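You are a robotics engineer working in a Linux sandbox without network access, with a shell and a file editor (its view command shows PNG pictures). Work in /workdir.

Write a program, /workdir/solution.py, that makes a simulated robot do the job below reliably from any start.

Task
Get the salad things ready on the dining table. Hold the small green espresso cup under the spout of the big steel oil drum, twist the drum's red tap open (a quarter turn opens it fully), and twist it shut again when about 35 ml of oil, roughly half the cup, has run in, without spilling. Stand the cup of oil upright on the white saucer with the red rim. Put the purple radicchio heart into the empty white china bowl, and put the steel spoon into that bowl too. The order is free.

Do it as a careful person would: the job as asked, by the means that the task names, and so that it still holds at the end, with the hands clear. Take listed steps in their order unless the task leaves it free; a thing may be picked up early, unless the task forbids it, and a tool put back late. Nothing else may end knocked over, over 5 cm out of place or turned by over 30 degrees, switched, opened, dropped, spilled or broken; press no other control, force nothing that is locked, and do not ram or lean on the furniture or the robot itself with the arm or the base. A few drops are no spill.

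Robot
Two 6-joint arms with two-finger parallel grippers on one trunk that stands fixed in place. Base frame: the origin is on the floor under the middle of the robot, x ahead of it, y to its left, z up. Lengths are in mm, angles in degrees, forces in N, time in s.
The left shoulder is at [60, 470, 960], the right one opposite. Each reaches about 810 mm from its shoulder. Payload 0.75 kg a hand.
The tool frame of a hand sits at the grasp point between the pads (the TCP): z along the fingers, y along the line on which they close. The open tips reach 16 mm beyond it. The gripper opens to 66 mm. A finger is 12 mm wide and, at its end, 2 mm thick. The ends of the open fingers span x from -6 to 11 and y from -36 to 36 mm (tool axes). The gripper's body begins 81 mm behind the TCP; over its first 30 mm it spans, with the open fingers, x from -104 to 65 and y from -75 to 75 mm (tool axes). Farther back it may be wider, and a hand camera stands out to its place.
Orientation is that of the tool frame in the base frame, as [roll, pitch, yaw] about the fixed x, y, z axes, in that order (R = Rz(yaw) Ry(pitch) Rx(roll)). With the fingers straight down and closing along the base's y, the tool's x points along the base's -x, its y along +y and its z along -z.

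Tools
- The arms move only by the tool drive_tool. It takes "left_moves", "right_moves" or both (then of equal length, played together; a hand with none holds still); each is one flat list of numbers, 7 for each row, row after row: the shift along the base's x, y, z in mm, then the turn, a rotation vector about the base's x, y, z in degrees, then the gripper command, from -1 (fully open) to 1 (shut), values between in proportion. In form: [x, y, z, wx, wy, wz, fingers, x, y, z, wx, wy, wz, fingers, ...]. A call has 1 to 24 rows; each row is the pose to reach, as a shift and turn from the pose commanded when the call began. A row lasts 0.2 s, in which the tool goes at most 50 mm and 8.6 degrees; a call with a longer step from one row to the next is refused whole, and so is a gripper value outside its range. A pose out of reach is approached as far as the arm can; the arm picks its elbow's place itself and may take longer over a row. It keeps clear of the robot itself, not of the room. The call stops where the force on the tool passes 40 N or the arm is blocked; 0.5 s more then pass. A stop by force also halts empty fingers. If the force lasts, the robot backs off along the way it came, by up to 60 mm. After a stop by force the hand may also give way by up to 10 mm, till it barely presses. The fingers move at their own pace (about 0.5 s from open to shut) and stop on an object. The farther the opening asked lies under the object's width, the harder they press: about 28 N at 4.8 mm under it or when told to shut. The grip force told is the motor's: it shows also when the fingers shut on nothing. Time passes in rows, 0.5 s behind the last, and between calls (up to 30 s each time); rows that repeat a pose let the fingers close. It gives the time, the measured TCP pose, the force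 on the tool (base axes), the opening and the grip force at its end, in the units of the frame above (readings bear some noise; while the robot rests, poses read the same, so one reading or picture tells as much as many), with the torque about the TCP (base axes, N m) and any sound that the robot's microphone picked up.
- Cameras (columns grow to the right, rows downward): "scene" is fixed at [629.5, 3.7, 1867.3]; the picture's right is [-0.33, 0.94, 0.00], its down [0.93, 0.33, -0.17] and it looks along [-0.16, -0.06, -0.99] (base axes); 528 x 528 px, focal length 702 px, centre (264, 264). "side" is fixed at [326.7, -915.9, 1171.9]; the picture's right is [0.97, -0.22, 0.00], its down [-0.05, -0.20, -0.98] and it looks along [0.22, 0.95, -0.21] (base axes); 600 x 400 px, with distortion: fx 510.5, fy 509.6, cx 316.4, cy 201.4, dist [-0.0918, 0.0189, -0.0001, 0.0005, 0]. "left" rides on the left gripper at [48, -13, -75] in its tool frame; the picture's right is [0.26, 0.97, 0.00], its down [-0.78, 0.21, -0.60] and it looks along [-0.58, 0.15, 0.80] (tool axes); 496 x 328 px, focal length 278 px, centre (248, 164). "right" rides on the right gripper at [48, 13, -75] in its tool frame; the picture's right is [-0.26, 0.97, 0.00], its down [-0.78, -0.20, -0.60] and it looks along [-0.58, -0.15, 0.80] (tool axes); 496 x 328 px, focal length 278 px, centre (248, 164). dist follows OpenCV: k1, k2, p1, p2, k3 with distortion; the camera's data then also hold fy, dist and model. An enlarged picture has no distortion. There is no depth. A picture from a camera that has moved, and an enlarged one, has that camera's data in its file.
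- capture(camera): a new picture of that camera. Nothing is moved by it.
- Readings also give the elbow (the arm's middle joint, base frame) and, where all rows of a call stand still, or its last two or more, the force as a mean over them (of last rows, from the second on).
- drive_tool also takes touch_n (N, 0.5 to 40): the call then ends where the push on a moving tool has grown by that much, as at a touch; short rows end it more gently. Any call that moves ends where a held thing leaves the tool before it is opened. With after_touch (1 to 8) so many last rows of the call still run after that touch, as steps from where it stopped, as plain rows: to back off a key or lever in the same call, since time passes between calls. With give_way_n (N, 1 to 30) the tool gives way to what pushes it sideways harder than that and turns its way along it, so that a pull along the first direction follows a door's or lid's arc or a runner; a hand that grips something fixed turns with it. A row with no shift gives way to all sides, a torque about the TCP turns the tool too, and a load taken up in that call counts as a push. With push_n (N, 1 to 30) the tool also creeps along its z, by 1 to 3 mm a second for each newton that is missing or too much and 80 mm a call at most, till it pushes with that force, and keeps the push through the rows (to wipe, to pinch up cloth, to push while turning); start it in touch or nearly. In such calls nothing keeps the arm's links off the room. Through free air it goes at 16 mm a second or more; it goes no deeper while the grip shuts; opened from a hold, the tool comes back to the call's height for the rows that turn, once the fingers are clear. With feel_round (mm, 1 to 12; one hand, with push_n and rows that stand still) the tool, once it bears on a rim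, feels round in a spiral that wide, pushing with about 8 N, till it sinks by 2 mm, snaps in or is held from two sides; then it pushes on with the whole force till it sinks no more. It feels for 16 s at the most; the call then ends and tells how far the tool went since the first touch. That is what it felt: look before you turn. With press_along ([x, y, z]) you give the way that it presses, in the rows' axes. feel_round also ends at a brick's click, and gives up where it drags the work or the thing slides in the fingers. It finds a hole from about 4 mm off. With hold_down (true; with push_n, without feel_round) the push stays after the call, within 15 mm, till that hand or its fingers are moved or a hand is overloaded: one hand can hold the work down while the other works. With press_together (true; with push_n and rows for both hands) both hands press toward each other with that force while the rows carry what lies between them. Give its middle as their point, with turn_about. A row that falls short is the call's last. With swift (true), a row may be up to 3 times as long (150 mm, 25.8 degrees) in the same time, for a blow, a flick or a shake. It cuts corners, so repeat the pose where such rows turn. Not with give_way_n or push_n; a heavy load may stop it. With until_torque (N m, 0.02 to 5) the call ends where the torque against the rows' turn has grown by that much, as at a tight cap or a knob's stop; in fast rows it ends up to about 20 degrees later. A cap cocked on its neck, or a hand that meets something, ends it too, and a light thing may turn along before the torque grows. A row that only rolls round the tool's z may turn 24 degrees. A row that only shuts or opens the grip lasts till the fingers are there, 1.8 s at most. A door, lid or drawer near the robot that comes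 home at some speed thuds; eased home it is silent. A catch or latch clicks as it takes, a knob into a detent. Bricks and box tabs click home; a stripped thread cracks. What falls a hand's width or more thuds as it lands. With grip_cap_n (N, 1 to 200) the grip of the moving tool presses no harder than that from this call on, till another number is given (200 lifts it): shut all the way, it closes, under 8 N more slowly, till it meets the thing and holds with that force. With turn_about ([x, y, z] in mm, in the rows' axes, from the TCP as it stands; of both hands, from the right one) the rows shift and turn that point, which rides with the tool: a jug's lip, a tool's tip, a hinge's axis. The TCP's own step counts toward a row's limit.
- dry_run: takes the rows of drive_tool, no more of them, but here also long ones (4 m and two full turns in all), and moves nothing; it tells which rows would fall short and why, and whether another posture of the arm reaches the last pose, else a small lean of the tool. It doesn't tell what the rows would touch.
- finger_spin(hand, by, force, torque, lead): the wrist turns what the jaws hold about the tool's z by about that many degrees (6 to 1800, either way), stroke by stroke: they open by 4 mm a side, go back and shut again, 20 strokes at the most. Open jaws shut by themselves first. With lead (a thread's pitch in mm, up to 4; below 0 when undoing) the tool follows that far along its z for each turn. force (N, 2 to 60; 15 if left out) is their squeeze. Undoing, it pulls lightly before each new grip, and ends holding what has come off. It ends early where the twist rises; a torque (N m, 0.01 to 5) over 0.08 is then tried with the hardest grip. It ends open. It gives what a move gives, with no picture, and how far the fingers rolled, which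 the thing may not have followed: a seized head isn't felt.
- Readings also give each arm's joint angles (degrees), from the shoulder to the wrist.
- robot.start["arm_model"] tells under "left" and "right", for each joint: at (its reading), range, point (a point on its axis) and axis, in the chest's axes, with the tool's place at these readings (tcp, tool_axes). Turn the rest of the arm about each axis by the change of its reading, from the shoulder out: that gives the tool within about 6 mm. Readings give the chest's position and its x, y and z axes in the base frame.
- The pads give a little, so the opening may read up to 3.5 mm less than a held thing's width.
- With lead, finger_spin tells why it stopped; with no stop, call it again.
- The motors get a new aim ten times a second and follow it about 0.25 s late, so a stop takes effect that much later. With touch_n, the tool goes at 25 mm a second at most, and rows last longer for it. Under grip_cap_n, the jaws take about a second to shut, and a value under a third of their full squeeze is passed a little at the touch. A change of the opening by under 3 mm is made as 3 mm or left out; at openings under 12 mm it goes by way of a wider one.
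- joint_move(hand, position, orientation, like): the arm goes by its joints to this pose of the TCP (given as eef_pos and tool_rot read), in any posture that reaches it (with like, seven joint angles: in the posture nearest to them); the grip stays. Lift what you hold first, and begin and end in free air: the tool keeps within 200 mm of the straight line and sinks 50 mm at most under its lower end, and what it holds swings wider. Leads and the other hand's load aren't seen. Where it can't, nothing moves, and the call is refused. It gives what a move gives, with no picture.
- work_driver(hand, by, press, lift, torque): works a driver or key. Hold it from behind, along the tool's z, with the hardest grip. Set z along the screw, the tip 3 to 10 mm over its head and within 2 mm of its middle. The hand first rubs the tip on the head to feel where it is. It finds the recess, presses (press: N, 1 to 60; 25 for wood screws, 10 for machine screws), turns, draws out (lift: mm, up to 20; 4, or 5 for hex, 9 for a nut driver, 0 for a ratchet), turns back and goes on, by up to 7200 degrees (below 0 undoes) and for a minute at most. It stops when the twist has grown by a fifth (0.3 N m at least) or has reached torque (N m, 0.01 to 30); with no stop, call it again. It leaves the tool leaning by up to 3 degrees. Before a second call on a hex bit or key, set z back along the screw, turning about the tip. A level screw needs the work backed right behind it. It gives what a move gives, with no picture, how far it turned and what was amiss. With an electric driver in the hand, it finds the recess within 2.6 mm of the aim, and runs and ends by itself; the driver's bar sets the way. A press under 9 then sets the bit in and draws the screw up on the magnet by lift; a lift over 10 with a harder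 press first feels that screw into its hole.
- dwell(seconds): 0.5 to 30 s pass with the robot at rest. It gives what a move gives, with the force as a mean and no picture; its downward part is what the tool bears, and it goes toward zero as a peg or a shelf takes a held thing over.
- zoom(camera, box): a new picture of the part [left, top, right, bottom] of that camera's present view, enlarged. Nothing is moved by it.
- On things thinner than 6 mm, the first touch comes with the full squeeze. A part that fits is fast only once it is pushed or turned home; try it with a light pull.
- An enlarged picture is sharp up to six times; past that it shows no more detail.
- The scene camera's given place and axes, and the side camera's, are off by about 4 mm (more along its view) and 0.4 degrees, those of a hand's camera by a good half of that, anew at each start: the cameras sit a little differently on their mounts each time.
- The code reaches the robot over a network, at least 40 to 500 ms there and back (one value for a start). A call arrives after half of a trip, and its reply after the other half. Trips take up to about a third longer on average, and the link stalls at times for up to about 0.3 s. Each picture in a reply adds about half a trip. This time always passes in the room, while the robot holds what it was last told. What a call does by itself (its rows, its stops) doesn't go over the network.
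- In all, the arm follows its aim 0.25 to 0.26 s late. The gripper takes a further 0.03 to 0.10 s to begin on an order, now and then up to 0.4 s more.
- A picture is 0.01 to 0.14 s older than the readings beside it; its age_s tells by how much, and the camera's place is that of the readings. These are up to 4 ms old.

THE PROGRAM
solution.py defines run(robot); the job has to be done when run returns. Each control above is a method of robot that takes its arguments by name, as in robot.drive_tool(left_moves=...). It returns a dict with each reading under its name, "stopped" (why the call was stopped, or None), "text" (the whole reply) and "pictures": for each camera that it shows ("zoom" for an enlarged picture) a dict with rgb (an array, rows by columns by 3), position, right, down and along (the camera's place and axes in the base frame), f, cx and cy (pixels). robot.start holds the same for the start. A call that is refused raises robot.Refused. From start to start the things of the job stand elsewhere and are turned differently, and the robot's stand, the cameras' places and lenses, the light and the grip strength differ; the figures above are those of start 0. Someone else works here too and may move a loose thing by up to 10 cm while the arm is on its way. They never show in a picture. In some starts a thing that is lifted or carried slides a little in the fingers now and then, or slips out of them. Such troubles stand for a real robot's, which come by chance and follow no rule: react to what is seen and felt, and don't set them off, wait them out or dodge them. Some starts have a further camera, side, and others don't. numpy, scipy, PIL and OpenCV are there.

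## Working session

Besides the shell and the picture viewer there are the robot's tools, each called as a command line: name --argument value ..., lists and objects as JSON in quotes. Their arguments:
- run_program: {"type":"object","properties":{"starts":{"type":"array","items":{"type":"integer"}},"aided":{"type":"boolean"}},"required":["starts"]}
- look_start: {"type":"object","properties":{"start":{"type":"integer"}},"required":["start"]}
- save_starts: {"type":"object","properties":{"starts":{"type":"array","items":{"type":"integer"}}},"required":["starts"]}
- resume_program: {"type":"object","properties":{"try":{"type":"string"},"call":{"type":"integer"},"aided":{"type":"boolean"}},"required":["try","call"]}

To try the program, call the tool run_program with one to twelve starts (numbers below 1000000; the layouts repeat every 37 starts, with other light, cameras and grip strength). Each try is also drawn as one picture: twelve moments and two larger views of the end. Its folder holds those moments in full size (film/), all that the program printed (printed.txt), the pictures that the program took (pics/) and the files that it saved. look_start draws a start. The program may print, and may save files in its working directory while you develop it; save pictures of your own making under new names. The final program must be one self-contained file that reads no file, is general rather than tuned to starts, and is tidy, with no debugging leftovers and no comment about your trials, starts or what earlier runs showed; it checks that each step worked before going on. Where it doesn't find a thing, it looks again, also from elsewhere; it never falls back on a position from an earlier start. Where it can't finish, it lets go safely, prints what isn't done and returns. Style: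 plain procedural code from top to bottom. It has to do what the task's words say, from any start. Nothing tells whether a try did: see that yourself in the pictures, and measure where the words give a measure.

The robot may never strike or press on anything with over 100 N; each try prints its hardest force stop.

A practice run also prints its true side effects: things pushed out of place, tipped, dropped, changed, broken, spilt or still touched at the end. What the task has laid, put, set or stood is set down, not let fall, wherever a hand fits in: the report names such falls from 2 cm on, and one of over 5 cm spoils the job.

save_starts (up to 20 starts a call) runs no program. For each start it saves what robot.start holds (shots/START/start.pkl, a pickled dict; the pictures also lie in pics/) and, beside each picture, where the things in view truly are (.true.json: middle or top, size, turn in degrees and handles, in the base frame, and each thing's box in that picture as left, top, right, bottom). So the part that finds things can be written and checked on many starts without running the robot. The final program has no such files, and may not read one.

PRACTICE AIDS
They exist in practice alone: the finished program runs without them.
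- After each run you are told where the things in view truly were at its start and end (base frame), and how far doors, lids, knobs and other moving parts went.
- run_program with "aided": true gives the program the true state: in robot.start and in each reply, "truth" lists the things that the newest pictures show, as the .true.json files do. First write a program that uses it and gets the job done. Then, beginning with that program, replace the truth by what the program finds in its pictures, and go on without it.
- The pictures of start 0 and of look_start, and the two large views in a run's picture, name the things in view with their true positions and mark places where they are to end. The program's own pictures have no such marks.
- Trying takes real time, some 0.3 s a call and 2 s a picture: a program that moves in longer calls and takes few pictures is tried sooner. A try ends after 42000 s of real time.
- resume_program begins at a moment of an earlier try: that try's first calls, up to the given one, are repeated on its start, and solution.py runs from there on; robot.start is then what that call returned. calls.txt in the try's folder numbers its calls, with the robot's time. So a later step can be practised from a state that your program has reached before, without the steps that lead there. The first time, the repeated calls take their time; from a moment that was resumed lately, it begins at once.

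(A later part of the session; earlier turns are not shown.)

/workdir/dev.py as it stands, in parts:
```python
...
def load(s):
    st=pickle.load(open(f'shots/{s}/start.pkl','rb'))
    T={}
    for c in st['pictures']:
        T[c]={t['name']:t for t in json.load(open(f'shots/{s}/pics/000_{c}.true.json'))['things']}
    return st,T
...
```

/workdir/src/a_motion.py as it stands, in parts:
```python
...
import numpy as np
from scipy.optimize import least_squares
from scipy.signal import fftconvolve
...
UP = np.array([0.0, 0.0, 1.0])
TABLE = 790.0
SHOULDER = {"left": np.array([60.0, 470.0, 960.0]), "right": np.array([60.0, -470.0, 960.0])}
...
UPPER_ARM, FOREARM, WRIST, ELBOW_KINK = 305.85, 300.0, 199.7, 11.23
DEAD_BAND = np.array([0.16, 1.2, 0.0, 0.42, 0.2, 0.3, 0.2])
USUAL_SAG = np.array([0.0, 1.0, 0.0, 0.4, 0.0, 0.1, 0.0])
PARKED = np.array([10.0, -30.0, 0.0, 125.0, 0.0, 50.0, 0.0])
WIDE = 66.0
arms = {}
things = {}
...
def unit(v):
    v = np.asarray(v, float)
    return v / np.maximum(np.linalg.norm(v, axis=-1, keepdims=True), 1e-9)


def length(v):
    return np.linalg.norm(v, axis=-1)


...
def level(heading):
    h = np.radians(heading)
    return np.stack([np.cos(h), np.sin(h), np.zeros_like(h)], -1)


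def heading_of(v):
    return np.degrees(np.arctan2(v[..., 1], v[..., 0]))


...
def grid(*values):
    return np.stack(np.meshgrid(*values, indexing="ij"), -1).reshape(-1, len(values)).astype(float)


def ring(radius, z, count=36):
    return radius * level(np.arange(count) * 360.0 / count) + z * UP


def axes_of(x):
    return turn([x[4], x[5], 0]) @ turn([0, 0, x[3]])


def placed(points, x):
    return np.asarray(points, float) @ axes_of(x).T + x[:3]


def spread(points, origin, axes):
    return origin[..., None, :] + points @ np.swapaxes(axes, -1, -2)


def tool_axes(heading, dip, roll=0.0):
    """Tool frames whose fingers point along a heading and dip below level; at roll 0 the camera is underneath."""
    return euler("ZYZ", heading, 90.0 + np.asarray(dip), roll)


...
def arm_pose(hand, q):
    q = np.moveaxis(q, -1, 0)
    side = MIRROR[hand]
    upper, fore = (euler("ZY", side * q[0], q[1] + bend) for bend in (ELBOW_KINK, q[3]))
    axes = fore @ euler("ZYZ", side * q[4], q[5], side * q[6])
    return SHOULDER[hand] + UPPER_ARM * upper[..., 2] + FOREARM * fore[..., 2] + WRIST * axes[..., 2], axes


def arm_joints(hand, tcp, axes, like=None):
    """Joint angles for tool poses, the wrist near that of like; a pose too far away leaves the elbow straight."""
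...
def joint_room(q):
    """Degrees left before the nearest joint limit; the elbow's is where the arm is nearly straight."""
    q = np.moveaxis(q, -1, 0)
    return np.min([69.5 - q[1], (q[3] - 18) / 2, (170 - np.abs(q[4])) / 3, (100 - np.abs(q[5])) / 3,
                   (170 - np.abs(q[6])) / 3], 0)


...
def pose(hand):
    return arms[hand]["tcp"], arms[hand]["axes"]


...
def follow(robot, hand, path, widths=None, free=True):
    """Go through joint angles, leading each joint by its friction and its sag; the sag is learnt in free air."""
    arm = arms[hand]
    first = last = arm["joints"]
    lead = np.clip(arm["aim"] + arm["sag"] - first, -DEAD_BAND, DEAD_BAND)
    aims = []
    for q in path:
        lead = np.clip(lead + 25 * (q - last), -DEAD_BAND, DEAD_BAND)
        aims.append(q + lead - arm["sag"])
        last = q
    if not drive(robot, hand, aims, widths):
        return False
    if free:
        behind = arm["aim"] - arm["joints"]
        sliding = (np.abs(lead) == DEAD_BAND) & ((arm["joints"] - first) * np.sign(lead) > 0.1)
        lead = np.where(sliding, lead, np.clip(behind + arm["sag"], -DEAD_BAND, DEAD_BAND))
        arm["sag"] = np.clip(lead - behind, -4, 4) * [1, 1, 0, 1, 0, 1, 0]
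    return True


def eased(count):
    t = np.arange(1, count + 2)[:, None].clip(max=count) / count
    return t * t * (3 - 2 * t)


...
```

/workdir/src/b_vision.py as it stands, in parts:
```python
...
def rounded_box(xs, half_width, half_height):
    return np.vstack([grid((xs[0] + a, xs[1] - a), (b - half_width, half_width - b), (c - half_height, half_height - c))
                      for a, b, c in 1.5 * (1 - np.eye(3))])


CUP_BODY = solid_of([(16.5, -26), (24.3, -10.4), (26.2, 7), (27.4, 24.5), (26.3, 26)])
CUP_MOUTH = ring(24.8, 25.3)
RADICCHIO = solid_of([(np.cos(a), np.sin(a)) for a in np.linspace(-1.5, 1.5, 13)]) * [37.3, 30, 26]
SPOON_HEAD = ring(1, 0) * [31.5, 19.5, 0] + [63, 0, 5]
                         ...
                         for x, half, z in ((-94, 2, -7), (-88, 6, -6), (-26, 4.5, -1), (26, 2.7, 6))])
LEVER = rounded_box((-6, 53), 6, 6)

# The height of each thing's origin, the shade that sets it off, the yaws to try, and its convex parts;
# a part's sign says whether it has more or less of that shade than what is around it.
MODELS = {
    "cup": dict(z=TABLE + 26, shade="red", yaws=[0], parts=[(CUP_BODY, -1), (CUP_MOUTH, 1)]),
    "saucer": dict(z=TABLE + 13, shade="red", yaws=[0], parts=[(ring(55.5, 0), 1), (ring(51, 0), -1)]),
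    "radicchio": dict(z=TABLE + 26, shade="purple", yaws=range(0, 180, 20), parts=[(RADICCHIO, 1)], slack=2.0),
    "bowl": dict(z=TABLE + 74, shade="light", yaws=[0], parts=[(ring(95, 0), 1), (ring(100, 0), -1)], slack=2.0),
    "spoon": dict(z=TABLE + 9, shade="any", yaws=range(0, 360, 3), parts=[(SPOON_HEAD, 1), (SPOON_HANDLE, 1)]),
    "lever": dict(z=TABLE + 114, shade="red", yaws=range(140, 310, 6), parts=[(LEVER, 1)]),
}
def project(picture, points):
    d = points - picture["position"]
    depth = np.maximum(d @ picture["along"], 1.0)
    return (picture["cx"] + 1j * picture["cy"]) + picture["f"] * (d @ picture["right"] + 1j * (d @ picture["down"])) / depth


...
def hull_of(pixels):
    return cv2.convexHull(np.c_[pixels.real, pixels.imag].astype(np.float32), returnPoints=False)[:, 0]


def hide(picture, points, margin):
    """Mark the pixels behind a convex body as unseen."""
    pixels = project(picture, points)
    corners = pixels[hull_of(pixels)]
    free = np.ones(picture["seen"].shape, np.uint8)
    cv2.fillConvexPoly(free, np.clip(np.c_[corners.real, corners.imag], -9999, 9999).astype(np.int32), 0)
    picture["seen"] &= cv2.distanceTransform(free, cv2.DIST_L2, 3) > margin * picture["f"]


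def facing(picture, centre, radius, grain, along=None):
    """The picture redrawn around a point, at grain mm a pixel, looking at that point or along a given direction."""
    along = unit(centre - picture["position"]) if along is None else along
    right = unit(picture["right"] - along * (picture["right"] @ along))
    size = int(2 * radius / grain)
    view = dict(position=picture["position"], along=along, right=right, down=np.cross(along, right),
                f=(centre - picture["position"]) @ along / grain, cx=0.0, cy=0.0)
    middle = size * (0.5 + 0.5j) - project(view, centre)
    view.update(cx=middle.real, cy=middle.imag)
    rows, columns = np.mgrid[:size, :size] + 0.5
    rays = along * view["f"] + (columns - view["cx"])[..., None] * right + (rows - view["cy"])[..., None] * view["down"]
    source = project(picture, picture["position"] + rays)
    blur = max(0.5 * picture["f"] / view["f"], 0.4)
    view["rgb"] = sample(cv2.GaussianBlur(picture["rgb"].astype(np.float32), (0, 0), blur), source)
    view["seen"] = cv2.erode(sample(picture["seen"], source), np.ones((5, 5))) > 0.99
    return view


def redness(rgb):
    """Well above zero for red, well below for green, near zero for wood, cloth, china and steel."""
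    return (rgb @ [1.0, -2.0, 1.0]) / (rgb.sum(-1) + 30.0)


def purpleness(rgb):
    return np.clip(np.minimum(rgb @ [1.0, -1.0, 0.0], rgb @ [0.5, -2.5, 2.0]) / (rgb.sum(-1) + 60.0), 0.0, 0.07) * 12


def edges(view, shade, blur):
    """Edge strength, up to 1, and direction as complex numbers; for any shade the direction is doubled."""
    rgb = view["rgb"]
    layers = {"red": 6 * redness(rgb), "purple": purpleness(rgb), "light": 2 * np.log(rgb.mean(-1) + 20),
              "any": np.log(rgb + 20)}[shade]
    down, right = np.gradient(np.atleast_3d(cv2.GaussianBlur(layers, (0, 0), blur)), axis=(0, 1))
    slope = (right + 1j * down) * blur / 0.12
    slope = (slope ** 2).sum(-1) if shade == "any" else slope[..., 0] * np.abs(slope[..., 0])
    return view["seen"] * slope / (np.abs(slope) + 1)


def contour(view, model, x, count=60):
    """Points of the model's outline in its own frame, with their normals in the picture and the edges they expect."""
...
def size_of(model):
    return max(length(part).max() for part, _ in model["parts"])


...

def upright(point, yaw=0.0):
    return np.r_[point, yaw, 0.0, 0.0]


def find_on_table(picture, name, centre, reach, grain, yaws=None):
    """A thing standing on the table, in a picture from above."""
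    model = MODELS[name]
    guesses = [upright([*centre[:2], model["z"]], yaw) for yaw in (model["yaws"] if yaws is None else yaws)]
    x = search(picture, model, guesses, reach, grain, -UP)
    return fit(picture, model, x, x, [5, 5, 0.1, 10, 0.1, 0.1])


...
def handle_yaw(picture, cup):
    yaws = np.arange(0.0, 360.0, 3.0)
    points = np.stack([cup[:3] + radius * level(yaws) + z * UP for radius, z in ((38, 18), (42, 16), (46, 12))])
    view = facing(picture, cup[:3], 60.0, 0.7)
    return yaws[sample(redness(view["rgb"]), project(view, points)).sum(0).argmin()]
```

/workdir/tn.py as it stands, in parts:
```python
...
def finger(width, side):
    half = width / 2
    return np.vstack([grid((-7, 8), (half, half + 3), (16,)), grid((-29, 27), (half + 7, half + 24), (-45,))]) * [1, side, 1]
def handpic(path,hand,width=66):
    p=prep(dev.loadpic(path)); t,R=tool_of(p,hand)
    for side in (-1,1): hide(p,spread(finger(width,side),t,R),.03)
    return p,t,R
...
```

View /tmp/m.png

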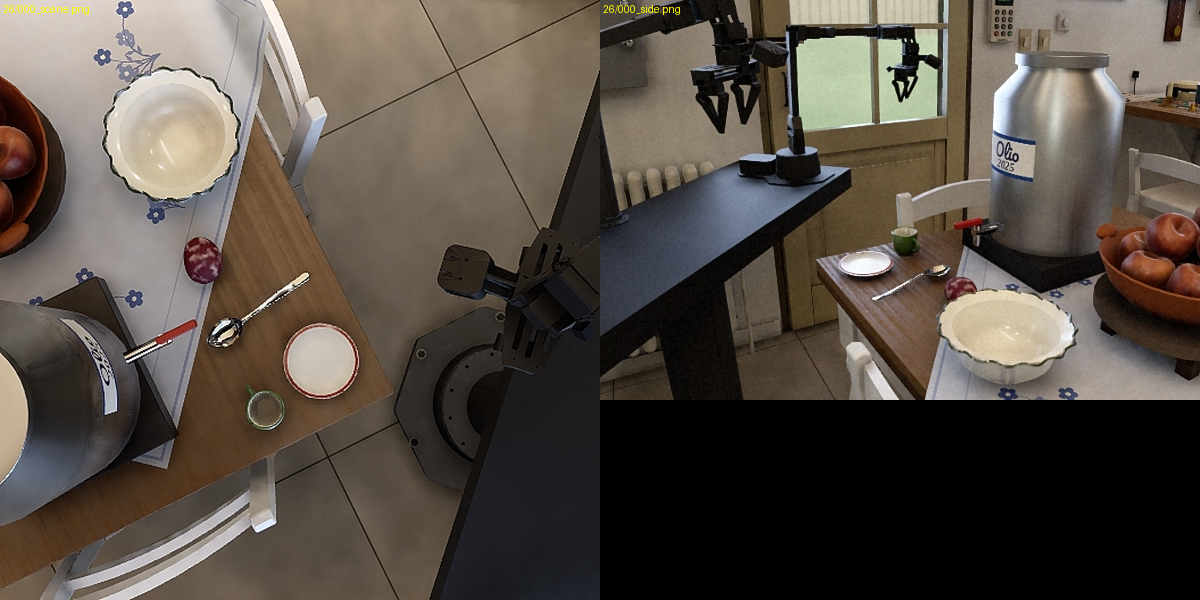

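```bash
cd /workdir && python - <<'E'
s=open('src/a_motion.py').read()
s=s.replace("DEAD_BAND = np.array([0.16, 1.2, 0.0, 0.42, 0.2, 0.3, 0.2])","DEAD_BAND = np.array([0.11, 1.15, 0.0, 0.3, 0.2, 0.14, 0.2])")
s=s.replace("USUAL_SAG = np.array([0.0, 1.0, 0.0, 0.4, 0.0, 0.1, 0.0])","USUAL_SAG = np.array([0.0, 1.5, 0.0, 0.42, 0.0, 0.1, 0.0])")
s=s.replace('''        arm["sag"] = np.clip(lead - behind, -4, 4) * [1, 1, 0, 1, 0, 1, 0]''','''        arm["sag"] = arm["sag"] + 0.6 * np.clip(lead - behind - arm["sag"], -1, 1) * [1, 1, 0, 1, 0, 1, 0]''')
s=s.replace("from scipy.optimize import least_squares","from scipy.optimize import differential_evolution, least_squares")
s=s.replace('''def spread(points, origin, axes):''','''def local(points, x):
    return (points - x[:3]) @ axes_of(x)


def upright(point, yaw=0.0):
    return np.r_[point, yaw, 0.0, 0.0]


def spread(points, origin, axes):''')
open('src/a_motion.py','w').write(s)
s=open('src/b_vision.py').read()
s=s.replace('''def upright(point, yaw=0.0):
    return np.r_[point, yaw, 0.0, 0.0]


''','')
a=s.index("def hide("); b=s.index("def facing(")
s=s[:a]+'''def behind(picture, points, margin=0.0):
    """The pixels that a convex body covers; the margin is an angle in radians."""
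    pixels = project(picture, points)
    corners = pixels[hull_of(pixels)]
    free = np.ones(picture["rgb"].shape[:2], np.uint8)
    cv2.fillConvexPoly(free, np.clip(np.c_[corners.real, corners.imag], -9999, 9999).astype(np.int32), 0)
    return cv2.distanceTransform(free, cv2.DIST_L2, 3) <= margin * picture["f"]


'''+s[b:]
s=s.replace("[37.3, 30, 26]","[37.0, 29.5, 27.0]")
s+='''

def look(robot, camera, centre=None, radius=None, whole=None):
    """A new picture, or an enlarged one of a ball of space in a whole picture; what the hands cover is unseen."""
    if centre is None:
        picture = robot.capture(camera=camera)["pictures"][camera]
    else:
        whole = whole or robot.start["pictures"][camera]
        rows, columns = whole["rgb"].shape[:2]
        half = min(whole["f"] * radius / ((centre - whole["position"]) @ whole["along"]), rows / 2, columns / 2)
        middle = project(whole, centre)
        middle = np.clip([middle.real, middle.imag], half, [columns - half, rows - half])
        picture = robot.zoom(camera=camera, box=np.r_[middle - half, middle + half].astype(int).tolist())["pictures"]["zoom"]
    picture = {key: np.asarray(picture[key]) for key in ("rgb", "position", "right", "down", "along", "f", "cx", "cy")}
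    if camera == "scene":
        covers = [behind(picture, spread(part, *pose(hand)), 0.006) for hand in arms for part in hand_parts(arms[hand]["gap"])]
    else:
        covers = [behind(picture, spread(part, *pose(camera)), 0.03) for part in hand_parts(arms[camera]["gap"])[:2]]
    picture["seen"] = ~np.any(covers, 0)
    return picture


def table_space():
    """Corners of the space over the table in front of the drum; until the tap is found, of all the arms can reach."""
    if "lever" in things:
        return placed(grid((-70, 310), (-250, 480), (-114, -60)), things["lever"])
    return grid((250, 900), (-350, 350), (TABLE, TABLE + 120))


def search_table(picture, name):
    """The likeliest places of a thing in a picture of the table, one after another."""
    picture = dict(picture, seen=picture["seen"] & behind(picture, table_space()))
    for _ in range(3):
        x, quality = find_on_table(picture, name, table_space().mean(0), 400.0, 2.0)
        yield x, quality
        picture["seen"] = picture["seen"] & ~behind(picture, placed(MODELS[name]["parts"][0][0], x), 0.003)


def seen_from_above(robot, name, guess):
    """Note where a thing stands if the scene camera shows it near a guess."""
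    picture = look(robot, "scene", guess[:3], size_of(MODELS[name]) + 35)
    x, quality = find_on_table(picture, name, guess, 25.0, 1.0)
    if quality < MODELS[name]["sure"]:
        return False
    things[name] = upright(x[:3], handle_yaw(picture, x) if name == "cup" else x[3])
    return True
'''
s=s.replace('yaws=[0], parts=[(CUP_BODY','yaws=[0], sure=0.6, parts=[(CUP_BODY').replace('yaws=[0], parts=[(ring(55.5','yaws=[0], sure=0.6, parts=[(ring(55.5').replace('20), parts=[(RAD','20), sure=0.7, parts=[(RAD').replace('yaws=[0], parts=[(ring(95','yaws=[0], sure=0.6, parts=[(ring(95').replace('3), parts=[(SPOON','3), sure=0.7, parts=[(SPOON').replace('6), parts=[(LEVER','6), sure=0.7, parts=[(LEVER')
open('src/b_vision.py','w').write(s)
s=open('tn.py').read()
s=s.replace("hide(p,spread(finger(width,side),t,R),.03)","p['seen']&=~behind(p,spread(finger(width,side),t,R),.03)")
open('tn.py','w').write(s)
E
cat > src/c_plan.py <<'E'


# Planning

ROOMY = 20.0

# The hand behind its fingers, as ranges of x, y and z in the tool frame: rails, cameras and wrist.
HAND_BODY = [((-35, 32), (-74, 74), (-96, -88)), ((-22, 22), (-74, 74), (-88, -66)), ((44, 65), (-25, 25), (-94, -72)),
             ((-107, -57), (-23, 23), (-135, -95)), ((-30, 28), (-35, 35), (-220, -96))]

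# Obstacles, as ranges of x, y and z and a corner radius in each thing's own frame. The tap's frame also holds
# what stands around it: pipe, spout, drum, block, fruit bowl and two chair backs.
BLOCKS = {
    "cup": [((-28, 28), (-28, 28), (-26, 26), 28), ((20, 50), (-5, 5), (-16, 21), 4)],
    "saucer": [((-58, 58), (-58, 58), (-13, 2), 58)],
    "radicchio": [((-35, 35), (-28, 28), (-26, 24), 28)],
    "spoon": [((-94, 31), (-6, 6), (-9, 6), 5), ((31, 95), (-20, 20), (-9, 8), 19)],
    "bowl": [((-101, 101), (-101, 101), (-74, 4), 101)],
    "lever": [((-65, 53), (-8, 8), (-14, 6), 0), ((-65, 12), (-9, 9), (-32, -14), 0), ((-7, 7), (-7, 7), (-52, -32), 7),
              ((-325, -61), (-132, 132), (-114, 326), 132), ((-330, -58), (-136, 136), (-114, -63), 0),
              ((-325, 25), (180, 530), (-114, 106), 175), ((-380, 38), (-320, -262), (-900, -12), 0),
              ((322, 385), (190, 600), (-900, -30), 0)],
}
BOWL_WALL = [(0, -67), (40, -67), (62, -52), (72, -34), (80, -7), (100, 3)]


def hand_parts(width):
    """The hand as blocks of eight corners in the tool frame, the two fingers first."""
    tip, middle, root = (grid(xs, np.add(ys, width / 2), [z]) for xs, ys, z in
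                         (((-7, 8), (0, 3), 16), ((-29, 27), (7, 24), -45), ((-22, 22), (7, 25), -66)))
    fingers = [np.vstack(ends) * [1, side, 1] for ends in ((tip, middle), (middle, root)) for side in (1, -1)]
    return fingers + [grid(*ranges) for ranges in HAND_BODY]


def hand_points(width):
    points = []
    for corners in hand_parts(width):
        block = corners.reshape(2, 2, 2, 3)
        for _ in range(3):
            block = np.moveaxis(np.linspace(*block, int(length(block[1] - block[0]).max() / 22) + 2), 0, 2)
        points.append(block.reshape(-1, 3))
    return np.vstack(points)


def corner_distance(a, b):
    return np.sqrt(np.maximum(a, 0) ** 2 + np.maximum(b, 0) ** 2) + np.minimum(np.maximum(a, b), 0)


def distances_to(name, points):
    """Signed distances from points to each block of a thing."""
    p = np.moveaxis(local(points, things[name]), -1, 0).astype(np.float32, order="C")
    distances = []
    for *ranges, radius in BLOCKS[name]:
        x, y, z = (np.abs(at - (low + high) / 2) - (high - low) / 2 for at, (low, high) in zip(p, ranges))
        distances.append(corner_distance(corner_distance(x + radius, y + radius) - radius, z))
    if name == "bowl":
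        out = np.hypot(p[0], p[1])
        over = [((p[2] - z0) * (r1 - r0) - (out - r0) * (z1 - z0)) / float(np.hypot(r1 - r0, z1 - z0))
                for (r0, z0), (r1, z1) in zip(BOWL_WALL, BOWL_WALL[1:])]
        distances = [np.max([distances[0], np.min(over[:-1], 0), over[-1]], 0)]
    return distances


def clearances(points, skip=()):
    """How near a cloud of points comes to the table and to each obstacle."""
    distances = [d for name in things if name not in skip for d in distances_to(name, points)]
    return np.array([d.min(-1) for d in [points[..., 2] - TABLE, *distances]])


def crowding(points, skip=(), room=ROOMY):
    return np.sum(np.maximum(room - clearances(points, skip), 0) ** 2, 0)


def strain(hand, tcp, axes):
    """Zero for a pose well within the arm's reach, about 300 at its limit, and more beyond it."""
    q = arm_joints(hand, tcp, axes)
    return 8 * (np.maximum(6 - joint_room(q), 0) + length(arm_pose(hand, q)[0] - tcp) / 3) ** 2


def best_of(cost, bounds):
    found = differential_evolution(lambda x: cost(*x), bounds, strategy="rand1bin", popsize=15, maxiter=70, tol=0.0,
                                   recombination=0.9, seed=0, polish=False, vectorized=True, updating="deferred")
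    return found.x, found.fun


def way_out(axes):
    """The direction in which a hand backs away: between straight up and back along its fingers."""
    return unit(UP - axes[..., 2])


def travel(robot, hand, q, skip=()):
    """Go by the joints, leaning the arm back on the way as far as it takes to pass over things."""
    arm = arms[hand]
    (start, start_axes), (end, end_axes) = pose(hand), arm_pose(hand, q)
    t = eased(int(max(length(end - start) / 22, np.abs(q - arm["joints"]).max() / 4)) + 4)
    points = np.vstack([hand_points(arm["gap"]), arm["load"]])
    for lean in range(0, 40, 5):
        path = arm["joints"] + t * (q - arm["joints"]) - np.sin(np.pi * t) * [0, lean, 0, 0, 0, 0, 0]
        room = clearances(spread(points, *arm_pose(hand, np.vstack([arm["joints"], path]))), skip)
        if np.all(room.min(1) > np.minimum(room[:, [0, -1]].min(1) - 3, 30)):
            break
    return follow(robot, hand, path)


def park(robot, hand):
    travel(robot, hand, PARKED)
E
cat > tv.py <<'E'
import glob
for f in sorted(glob.glob('src/*.py')): exec(open(f).read())
import dev,time,sys
from PIL import Image
np.set_printoptions(precision=1,suppress=True,linewidth=200)
NAMES={'cup':'espresso cup','saucer':'saucer','radicchio':'radicchio heart','bowl':'china bowl','spoon':'spoon','lever':'oil tap'}
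def true_pose(T,n):
    t=T.get(NAMES[n])
    if t is None: return None
    c=np.array(t['centre'],float); yaw=t.get('yaw',0)
    if n=='cup': c=c-11*level(yaw)
    if n=='saucer': c[2]=803
    if n=='bowl': c[2]=864
    if n=='radicchio': yaw+=90
    if n=='lever': c=np.array([*t['pivot'][:2],904.]); yaw=225+t['now']
    return upright(c,yaw)
def layout(s):
    st,T=dev.load(s); T={**T.get('side',{}),**T['scene']}; things.clear()
    for n in MODELS:
        t=true_pose(T,n); things[n]=t if t is not None else upright([679,71,904],225)
def prep(p):
    p=dict(p)
    for k in ('position','right','down','along'): p[k]=np.array(p[k],float)
    p['seen']=np.ones(p['rgb'].shape[:2],bool); return p
def drawn(p,model,x,size=240,rad=None):
    rad=rad or size_of(model)+20
    v=facing(p,x[:3],rad,2*rad/size); im=np.clip(v['rgb'],0,255).astype(np.uint8); im[~v['seen']]=im[~v['seen']]//2+np.uint8([0,0,90])
    for a in project(v,placed(contour(v,model,x)[0],x)): cv2.circle(im,(int(a.real),int(a.imag)),1,(0,255,255),-1)
    return cv2.resize(im,(size,size))
def sheet(ims,cols,path='/tmp/m.png'):
    ims=ims+[0*ims[0]]*(-len(ims)%cols)
    Image.fromarray(np.vstack([np.hstack(ims[i:i+cols]) for i in range(0,len(ims),cols)])).save(path)
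def one(s):
    st,T=dev.load(s); p=prep(st['pictures']['scene']); out=f'{s:2d} '; bad=[]; things.clear()
    for n in ['lever','cup','saucer','radicchio','bowl','spoon']:
        t=true_pose(T['scene'],n); out+=f'| {n[:3]} '
        for k,(x,q) in enumerate(search_table(p,n)):
            e=x[:2]-t[:2] if t is not None else np.zeros(2)
            out+=f'{q:.2f}'+('* ' if length(e)<16 else ' ')
            if length(e)<16 and n=='lever': things[n]=x
            if k==0 and length(e)>16: bad.append(drawn(p,MODELS[n],x))
            if k==1 and '*' in out.split('|')[-1]: break
    return out,bad
if __name__=='__main__':
    from multiprocessing import Pool
    t0=time.time(); R=Pool(2).map(one,range(27))
    for o,b in R: print(o)
    print(time.time()-t0); B=sum([b for o,b in R],[])
    if B: sheet(B[:24],6)
E
python tv.py
```

```text
 0 | lev 1.00* 0.65 | cup 0.72* 0.38 | sau 0.95* 0.21 | rad 0.98* 0.33 | bow 0.91* 0.27 | spo 0.78* 0.57 
 1 | lev 1.00* 0.70 | cup 0.27 0.38 0.44 | sau 0.77* 0.18 | rad 0.98* 0.30 | bow 0.84* 0.25 | spo 0.92* 0.63 
 2 | lev 1.00* 0.90 | cup 0.78* 0.47 | sau 0.77* 0.26 | rad 0.98* 0.74 | bow 0.93* 0.46 | spo 0.72 0.66* 
 3 | lev 1.00* 0.70 | cup 0.64* 0.38 | sau 0.74* 0.16 | rad 1.00* 0.25 | bow 0.82* 0.36 | spo 0.78* 0.62 
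 4 | lev 1.00* 0.65 | cup 0.63* 0.36 | sau 1.00* 0.19 | rad 1.00* 0.28 | bow 0.97* 0.30 | spo 0.62 0.58 0.61 
 5 | lev 1.00* 0.65 | cup 0.52* 0.43 | sau 0.53* 0.18 | rad 1.00* 0.28 | bow 0.92* 0.22 | spo 0.83* 0.49 
 6 | lev 1.00* 0.80 | cup 0.61* 0.42 | sau 0.89* 0.55 | rad 0.97* 0.65 | bow 0.88* 0.27 | spo 0.78* 0.53 
 7 | lev 1.00* 0.72 | cup 0.47* 0.37 | sau 0.56* 0.17 | rad 0.98* 0.27 | bow 0.84* 0.48 | spo 0.55 0.53 0.62* 
 8 | lev 1.00* 0.75 | cup 0.47* 0.29 | sau 0.61* 0.18 | rad 1.00* 0.23 | bow 0.88* 0.25 | spo 0.78* 0.67 
 9 | lev 1.00* 0.67 | cup 0.75* 0.42 | sau 1.00* 0.20 | rad 1.00* 0.28 | bow 0.85* 0.70* | spo 0.87* 0.62 
10 | lev 1.00* 0.67 | cup 0.83* 0.45 | sau 0.97* 0.15 | rad 1.00* 0.28 | bow 0.88* 0.35 | spo 0.89* 0.62 
11 | lev 1.00* 0.82 | cup 0.53* 0.39 | sau 0.70* 0.22 | rad 1.00* 0.23 | bow 0.81* 0.43 | spo 0.83* 0.46 
12 | lev 1.00* 0.70 | cup 0.54* 0.41 | sau 0.88* 0.19 | rad 1.00* 0.85 | bow 0.88* 0.56 | spo 0.87* 0.62 
13 | lev 1.00* 0.70 | cup 0.67* 0.44 | sau 0.98* 0.17 | rad 1.00* 0.28 | bow 0.93* 0.28 | spo 0.87* 0.65 
14 | lev 1.00* 0.68 | cup 0.78* 0.47 | sau 0.90* 0.23 | rad 1.00* 0.29 | bow 0.89* 0.37 | spo 0.78* 0.86* 
15 | lev 1.00* 0.48 | cup 0.53* 0.28 | sau 0.91* 0.18 | rad 1.00* 0.27 | bow 0.95* 0.33 | spo 0.89* 0.48 
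16 | lev 1.00* 0.83 | cup 0.42* 0.41 | sau 0.55* 0.20 | rad 0.98* 0.30 | bow 0.97* 0.19 | spo 0.61 0.62 0.97 
17 | lev 1.00* 0.72 | cup 0.73* 0.46 | sau 0.69* 0.19 | rad 1.00* 0.27 | bow 0.86* 0.41 | spo 0.87* 0.58 
18 | lev 0.98* 0.69 | cup 0.81* 0.42 | sau 0.91* 0.19 | rad 0.98* 0.25 | bow 0.79* 0.23 | spo 0.91* 0.44 
19 | lev 1.00* 0.68 | cup 0.71* 0.41 | sau 1.00* 0.21 | rad 1.00* 0.27 | bow 0.78* 0.33 | spo 0.88* 0.95* 
20 | lev 1.00* 0.70 | cup 0.93* 0.42 | sau 1.00* 0.17 | rad 0.98* 0.28 | bow 0.97* 0.29 | spo 0.89* 0.54 
21 | lev 0.97* 0.67 | cup 0.42 0.35* | sau 0.44* 0.18 | rad 0.97* 0.27 | bow 0.90* 0.25 | spo 0.78* 0.65 
22 | lev 1.00* 0.75 | cup 0.63* 0.44 | sau 0.68* 0.16 | rad 1.00* 0.25 | bow 0.93* 0.32 | spo 0.85* 0.63 
23 | lev 1.00* 0.82 | cup 0.49* 0.36 | sau 0.84* 0.19 | rad 0.98* 0.82 | bow 0.76* 0.28 | spo 0.82* 0.56 
24 | lev 1.00* 0.72 | cup 0.60* 0.46 | sau 0.98* 0.17 | rad 1.00* 0.32 | bow 0.98* 0.27 | spo 0.88* 0.68 
25 | lev 1.00* 0.65 | cup 0.45* 0.23 | sau 0.64* 0.27 | rad 0.98* 0.27 | bow 0.91* 0.25 | spo 0.81* 0.61 
26 | lev 1.00* 0.65* | cup 0.49 0.45 0.31 | sau 0.94* 0.47 | rad 0.93* 0.59 | bow 0.95* 0.33 | spo 0.94* 0.65 
58.18895196914673
```

View /tmp/m.png

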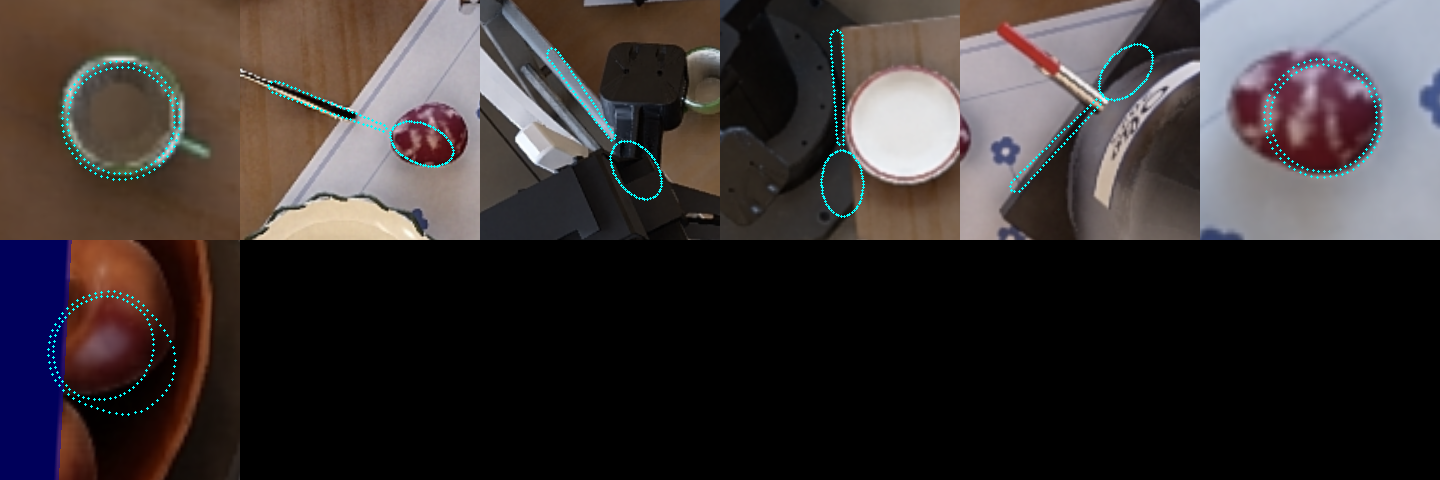

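```bash
cd /workdir && cat > t7.py <<'E'
exec(open('tv.py').read().split("def one")[0])
ims=[]
for s,n in ((1,'cup'),(21,'cup'),(26,'cup'),(16,'cup'),(25,'cup'),(7,'cup'),(2,'spoon'),(4,'spoon'),(7,'spoon'),(16,'spoon'),(21,'saucer'),(5,'saucer')):
    st,T=dev.load(s); p=prep(st['pictures']['scene']); t=true_pose(T['scene'],n)
    v=facing(p,t[:3],size_of(MODELS[n])+25,(size_of(MODELS[n])+25)/120); im=cv2.resize(v['rgb'],(240,240))
    r=redness(im)
    ims.append(np.vstack([im.clip(0,255).astype(np.uint8),cv2.applyColorMap(np.clip((r+.12)/.24*255,0,255).astype(np.uint8),cv2.COLORMAP_JET)[...,::-1]]))
sheet(ims,6,'/tmp/m2.png')
E
python t7.py
```

```text
(no output)
```

View /tmp/m2.png

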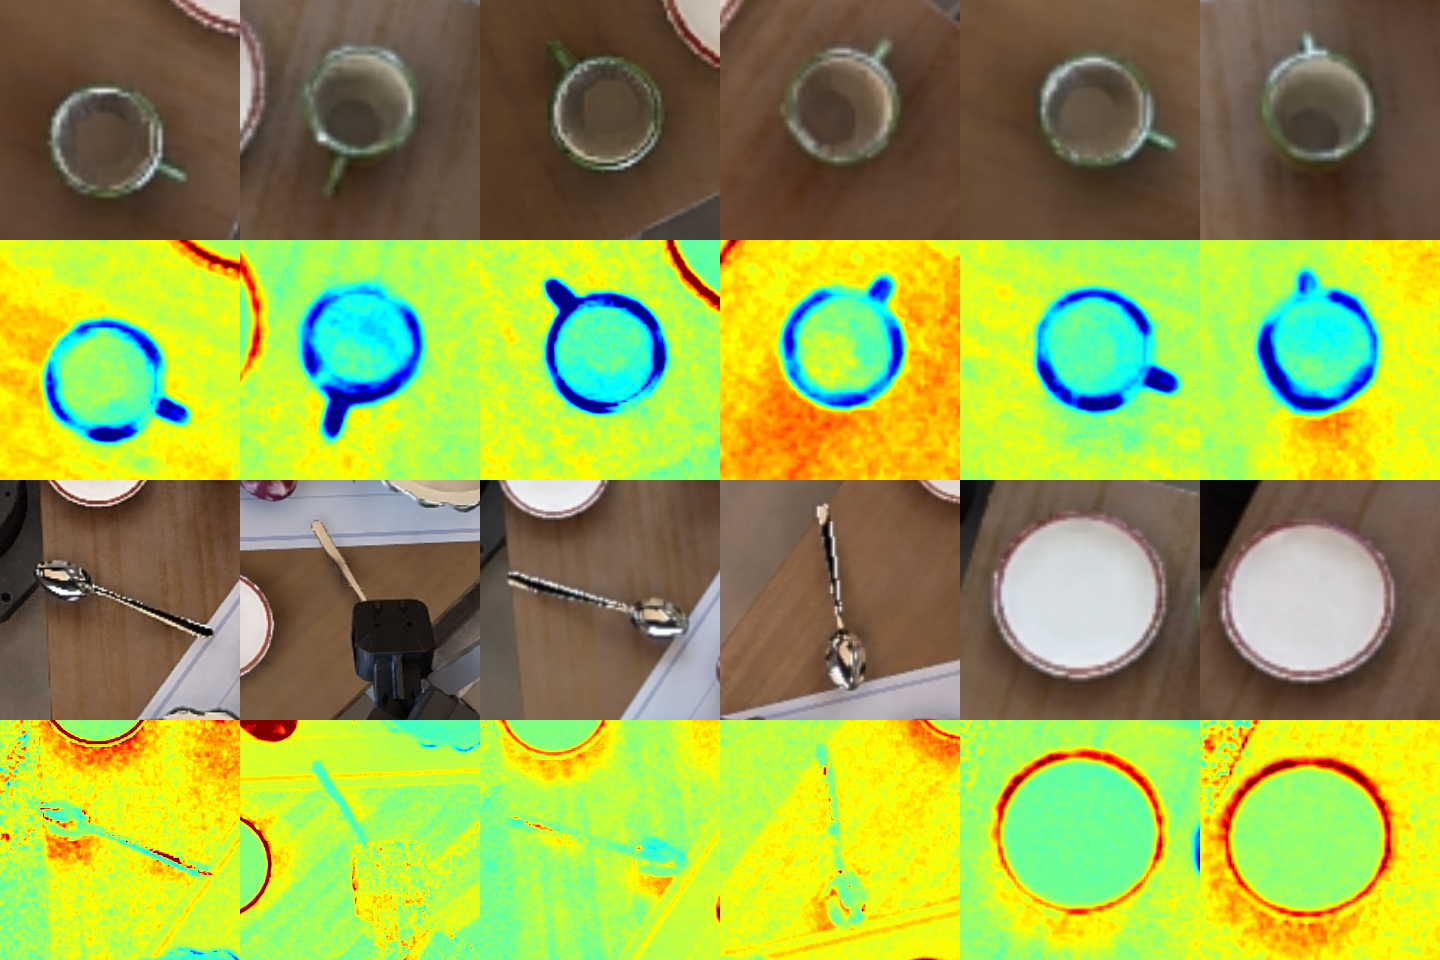

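```bash
cd /workdir && python - <<'E'
s=open('src/b_vision.py').read()
s=s.replace('''"cup": dict(z=TABLE + 26, shade="red", yaws=[0], sure=0.6, parts=[(CUP_BODY, -1), (CUP_MOUTH, 1)]),''','''"cup": dict(z=TABLE + 26, shade="green", yaws=[0], sure=0.6, parts=[(CUP_BODY, 1), (CUP_MOUTH, -1)]),''')
s=s.replace('''    layers = {"red": 6 * redness(rgb), "purple": purpleness(rgb), "light": 2 * np.log(rgb.mean(-1) + 20),
              "any": np.log(rgb + 20)}[shade]''','''    layers = {"red": 6 * redness(rgb), "green": 9 * np.clip(-redness(rgb), -0.02, 0.25), "purple": purpleness(rgb),
              "light": 2 * np.log(rgb.mean(-1) + 20), "any": np.log(rgb + 20)}[shade]''')
a=s.index("def search_table("); b=s.index("def seen_from_above(")
s=s[:a]+'''def search_table(picture, name):
    """Places of a thing in a picture of the table, the likeliest first."""
    taken = [placed(DRUM if other == "lever" else MODELS[other]["parts"][0][0], things[other]) for other in things]
    seen = picture["seen"] & behind(picture, table_space())
    found = []
    while len(found) < 3 and not (found and found[-1][1] > 0.85):
        seen &= ~np.any([behind(picture, points, 0.005) for points in taken], 0)
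        found.append(find_on_table(dict(picture, seen=seen), name, table_space().mean(0), 400.0, 1.6))
        taken = [placed(MODELS[name]["parts"][0][0], found[-1][0])]
    return sorted(found, key=lambda place: -place[1])


'''+s[b:]
s=s.replace("LEVER = rounded_box((-6, 53), 6, 6)\n","LEVER = rounded_box((-6, 53), 6, 6)\nDRUM = np.vstack([grid((-330, -60), (-135, 135), (-114, -64)), ring(131, 250) - [193, 0, 0]])\n")
open('src/b_vision.py','w').write(s)
s=open('tv.py').read()
s=s.replace("if length(e)<16 and n=='lever': things[n]=x","if length(e)<22: things.setdefault(n,x)").replace("<16","<22").replace(">16",">22").replace("            if k==1 and '*' in out.split('|')[-1]: break\n","")
s=s.replace("['lever','cup','saucer','radicchio','bowl','spoon']","['lever','bowl','saucer','radicchio','cup','spoon']")
open('tv.py','w').write(s)
E
python tv.py
```

```text
 0 | lev 1.00* | bow 0.90* | sau 0.95* | rad 0.98* | cup 0.84* 0.38 0.13 | spo 0.82 0.70* 0.57 
 1 | lev 1.00* | bow 0.86* | sau 0.77* 0.57 0.21 | rad 0.98* | cup 0.59* 0.09* 0.03 | spo 0.92* 
 2 | lev 1.00* | bow 0.93* | sau 0.78* 0.24 0.16 | rad 0.98* | cup 0.90* | spo 0.71 0.71* 0.51 
 3 | lev 1.00* | bow 0.80* 0.39 0.26 | sau 0.97* | rad 1.00* | cup 0.77* 0.05 0.00 | spo 0.81* 0.55 0.45 
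 4 | lev 1.00* | bow 0.97* | sau 1.00* | rad 1.00* | cup 0.67* 0.01 0.00 | spo 0.67 0.65 0.62 
 5 | lev 1.00* | bow 0.92* | sau 0.52* 0.19 0.18 | rad 1.00* | cup 0.82* 0.09 0.09 | spo 0.84* 0.49 0.48 
 6 | lev 1.00* | bow 0.88* | sau 0.89* | rad 0.97* | cup 0.75* 0.10 0.01 | spo 0.82* 0.38 0.32 
 7 | lev 1.00* | bow 0.84* 0.48 0.29 | sau 0.56* 0.17 0.17 | rad 0.98* | cup 0.63* 0.07* 0.00 | spo 0.82* 0.63 0.56 
 8 | lev 1.00* | bow 0.88* | sau 0.62* 0.24 0.14 | rad 1.00* | cup 0.61* 0.10 0.04 | spo 0.95* 0.79* 
 9 | lev 1.00* | bow 0.88* | sau 1.00* | rad 1.00* | cup 0.93* | spo 0.87* 
10 | lev 1.00* | bow 0.88* | sau 0.98* | rad 1.00* | cup 0.96* | spo 0.93* 
11 | lev 1.00* | bow 0.82* 0.43 0.40 | sau 0.69* 0.21 0.21 | rad 1.00* | cup 0.70* 0.18 0.05 | spo 0.81* 0.49 0.47 
12 | lev 1.00* | bow 0.88* | sau 0.91* | rad 1.00* | cup 0.72* 0.10 0.00 | spo 0.87* 
13 | lev 1.00* | bow 0.94* | sau 0.98* | rad 1.00* | cup 0.89* | spo 0.86* 
14 | lev 1.00* | bow 0.88* | sau 0.90* | rad 1.00* | cup 0.89* | spo 0.97* 0.82* 
15 | lev 1.00* | bow 0.95* | sau 0.91* | rad 1.00* | cup 0.63* 0.08 0.00 | spo 0.88* 
16 | lev 1.00* | bow 0.97* | sau 0.54* 0.44 0.17 | rad 0.98* | cup 0.61* 0.07* 0.00 | spo 0.81* 0.48 0.39 
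17 | lev 1.00* | bow 0.85* 0.38 0.28 | sau 0.69* 0.21 0.16 | rad 1.00* | cup 0.85* 0.22 0.15 | spo 0.86* 
18 | lev 0.98* | bow 0.81* 0.35 0.30 | sau 0.91* | rad 0.98* | cup 0.95* | spo 0.94* 
19 | lev 1.00* | bow 0.81* 0.36 0.33 | sau 1.00* | rad 1.00* | cup 0.80* 0.11 0.09 | spo 0.88* 
20 | lev 1.00* | bow 0.98* | sau 1.00* | rad 0.98* | cup 0.99* | spo 0.91* 
21 | lev 1.00* | bow 0.89* | sau 0.45* 0.32 0.18 | rad 0.97* | cup 0.57* 0.09 0.02 | spo 0.88* 0.79* 0.53 
22 | lev 1.00* | bow 0.93* | sau 0.65* 0.24 0.19 | rad 1.00* | cup 0.79* 0.11 0.07 | spo 0.85* 0.77 0.60 
23 | lev 1.00* | bow 0.73* 0.37 0.24 | sau 0.84* 0.59 0.21 | rad 0.98* | cup 0.61* 0.13 0.10 | spo 0.72* 0.56 0.51 
24 | lev 1.00* | bow 0.98* | sau 0.99* | rad 0.98* | cup 0.75* 0.09 0.07 | spo 0.87* 
25 | lev 1.00* | bow 0.90* | sau 0.64* 0.50 0.28 | rad 0.98* | cup 0.61* 0.11 0.00 | spo 0.82* 0.57 0.54 
26 | lev 1.00* | bow 0.96* | sau 0.96* | rad 0.93* | cup 0.85* 0.07 0.05 | spo 0.92* 
80.50256752967834
```

View /tmp/m.png

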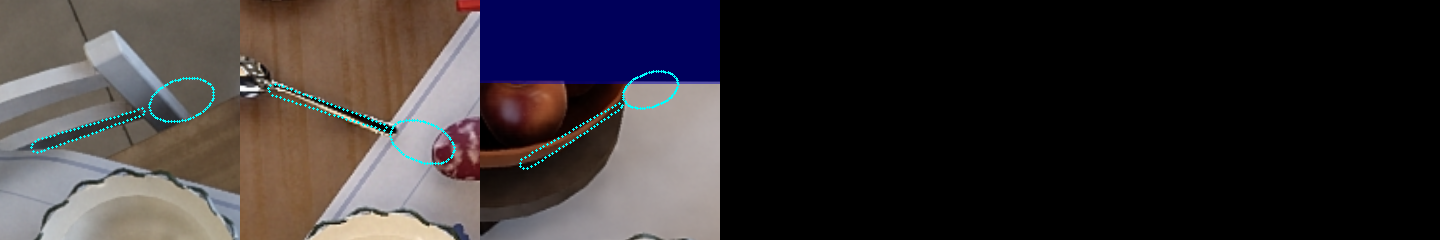

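```bash
cd /workdir && python - <<'E'
s=open('src/b_vision.py').read()
a=s.index("def search_table(")
s=s[:a]+'''def search_table(picture, name):
    """Places of a thing in a picture of the table, the likeliest first, each with its quality."""
    taken = [placed(DRUM if other == "lever" else MODELS[other]["parts"][0][0], things[other]) for other in things]
    seen = picture["seen"] & behind(picture, table_space())
    for _ in range(3):
        seen &= ~np.any([behind(picture, points, 0.005) for points in taken], 0)
        x, quality = find_on_table(dict(picture, seen=seen), name, table_space().mean(0), 400.0, 1.6)
        taken = [placed(MODELS[name]["parts"][0][0], x)]
        yield x, quality


def seen_from_above(robot, name, guess):
    """Note where a thing stands if the scene camera shows it near a guess."""
    size = size_of(MODELS[name])
    picture = look(robot, "scene", guess[:3], 1.7 * size + 10)
    x, quality = find_on_table(picture, name, guess, 0.7 * size, 1.0)
    if quality < MODELS[name]["sure"]:
        return False
    things[name] = upright(x[:3], handle_yaw(picture, x) if name == "cup" else x[3])
    return True
'''
open('src/b_vision.py','w').write(s)
E
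python tv.py | cut -d'|' -f1,7
cat > tp.py <<'E'
exec(open('tv.py').read().split("def one")[0])
SEMI=np.array([37,29.5,27.])
def radicchio_grasp(heading,dip,roll,deep,high):
    axes=tool_axes(heading,dip,roll)
    return things['radicchio'][:3]-np.asarray(deep)[...,None]*axes[...,2]+np.asarray(high)[...,None]*UP,axes
def cost(*x):
    tcp,axes=radicchio_grasp(*x); pts=hand_points(WIDE)
    width=2*length(axes[...,1]@axes_of(things['radicchio'])*SEMI)
    return (crowding(spread(pts,tcp,axes),['radicchio'])+crowding(spread(pts,tcp-55*axes[...,2],axes),['radicchio'])/2+strain('right',tcp,axes)
            +25*np.maximum(width-59.5,0)**2+2*x[3]**2+4*x[4]**2+.02*x[2]**2+.2*(x[1]-60)**2*0.1)
print(len(hand_points(66)))
for s in (0,3,6,10,14,26):
    layout(s); t0=time.time(); az=heading_of(things['radicchio'][:3]-SHOULDER['right'])
    x,c=best_of(cost,[(az-45,az+45),(22,80),(-40,40),(-3,14),(0,6)])
    tcp,axes=radicchio_grasp(*x); cl=clearances(spread(hand_points(66),tcp,axes),['radicchio']); q=arm_joints('right',tcp,axes)
    print(s,x,round(c),'w',(2*length(axes[...,1]@axes_of(things['radicchio'])*SEMI)).round(1),'clear',cl[cl<20],np.nonzero(cl<20)[0],q,round(time.time()-t0,1))
print(list(things))
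E
python tp.py
```

```text
 0 | spo 0.70* 0.57 0.82 
 1 | spo 0.92* 0.63 0.47 
 2 | spo 0.71* 0.51 0.71 
 3 | spo 0.81* 0.45 0.55 
 4 | spo 0.67 0.65 0.62 
 5 | spo 0.84* 0.48 0.49 
 6 | spo 0.82* 0.38 0.32 
 7 | spo 0.82* 0.56 0.63 
 8 | spo 0.79* 0.95* 0.95* 
 9 | spo 0.87* 0.46 0.98* 
10 | spo 0.93* 0.97* 0.98* 
11 | spo 0.81* 0.47 0.49 
12 | spo 0.87* 0.55 0.62 
13 | spo 0.86* 0.42 0.51 
14 | spo 0.82* 0.97* 0.97* 
15 | spo 0.88* 0.98* 0.48 
16 | spo 0.81* 0.48 0.39 
17 | spo 0.86* 0.66 0.58 
18 | spo 0.94* 0.46 0.52 
19 | spo 0.88* 0.95* 0.97* 
20 | spo 0.91* 0.49 1.02* 
21 | spo 0.79* 0.53 0.88* 
22 | spo 0.85* 0.60 0.77 
23 | spo 0.72* 0.56 0.51 
24 | spo 0.87* 0.43 0.43 
25 | spo 0.82* 0.57 0.54 
26 | spo 0.92* 0.98* 0.98* 
151.55162501335144
516
0 [23.2 32.8 -2.2  3.8  1.6] 228 w 61.0 clear [13.1 12.6 17.6 17.6] [0 4 5 7] [ 39.8  63.8   0.   48.  -49.6  18.4  55.2] 1.4
3 [22.9 35.6 -0.   2.2  1.8] 80 w 59.6 clear [13.2 19.6] [0 6] [ 36.2  62.    0.   50.  -37.7  17.8  44.2] 1.5
6 [27.9 60.8 -4.8  4.   2.2] 153 w 60.6 clear [12.4 16.3] [0 4] [38.  63.5  0.  35.1 -6.2 52.8  7.9] 1.5
10 [ 36.1  25.  -36.8  13.9   5.9] 1336 w 57.8 clear [ 5.6 11.5 16.3] [0 4 6] [ 41.5  71.2   0.   36.  -31.7   9.4  -3.1] 1.4
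14 [36.4 40.1 -0.   3.5  2.4] 112 w 59.6 clear [14.2 16.3] [0 5] [ 43.5  64.6   0.   42.1 -13.3  24.2  16.7] 1.4
26 [ 52.6  37.7 -40.    7.4   4.7] 934 w 63.1 clear [ 2.2 13.2] [0 4] [ 28.5  64.9   0.   41.7  40.4  29.9 -91.7] 1.5
['cup', 'saucer', 'radicchio', 'bowl', 'spoon', 'lever']
```

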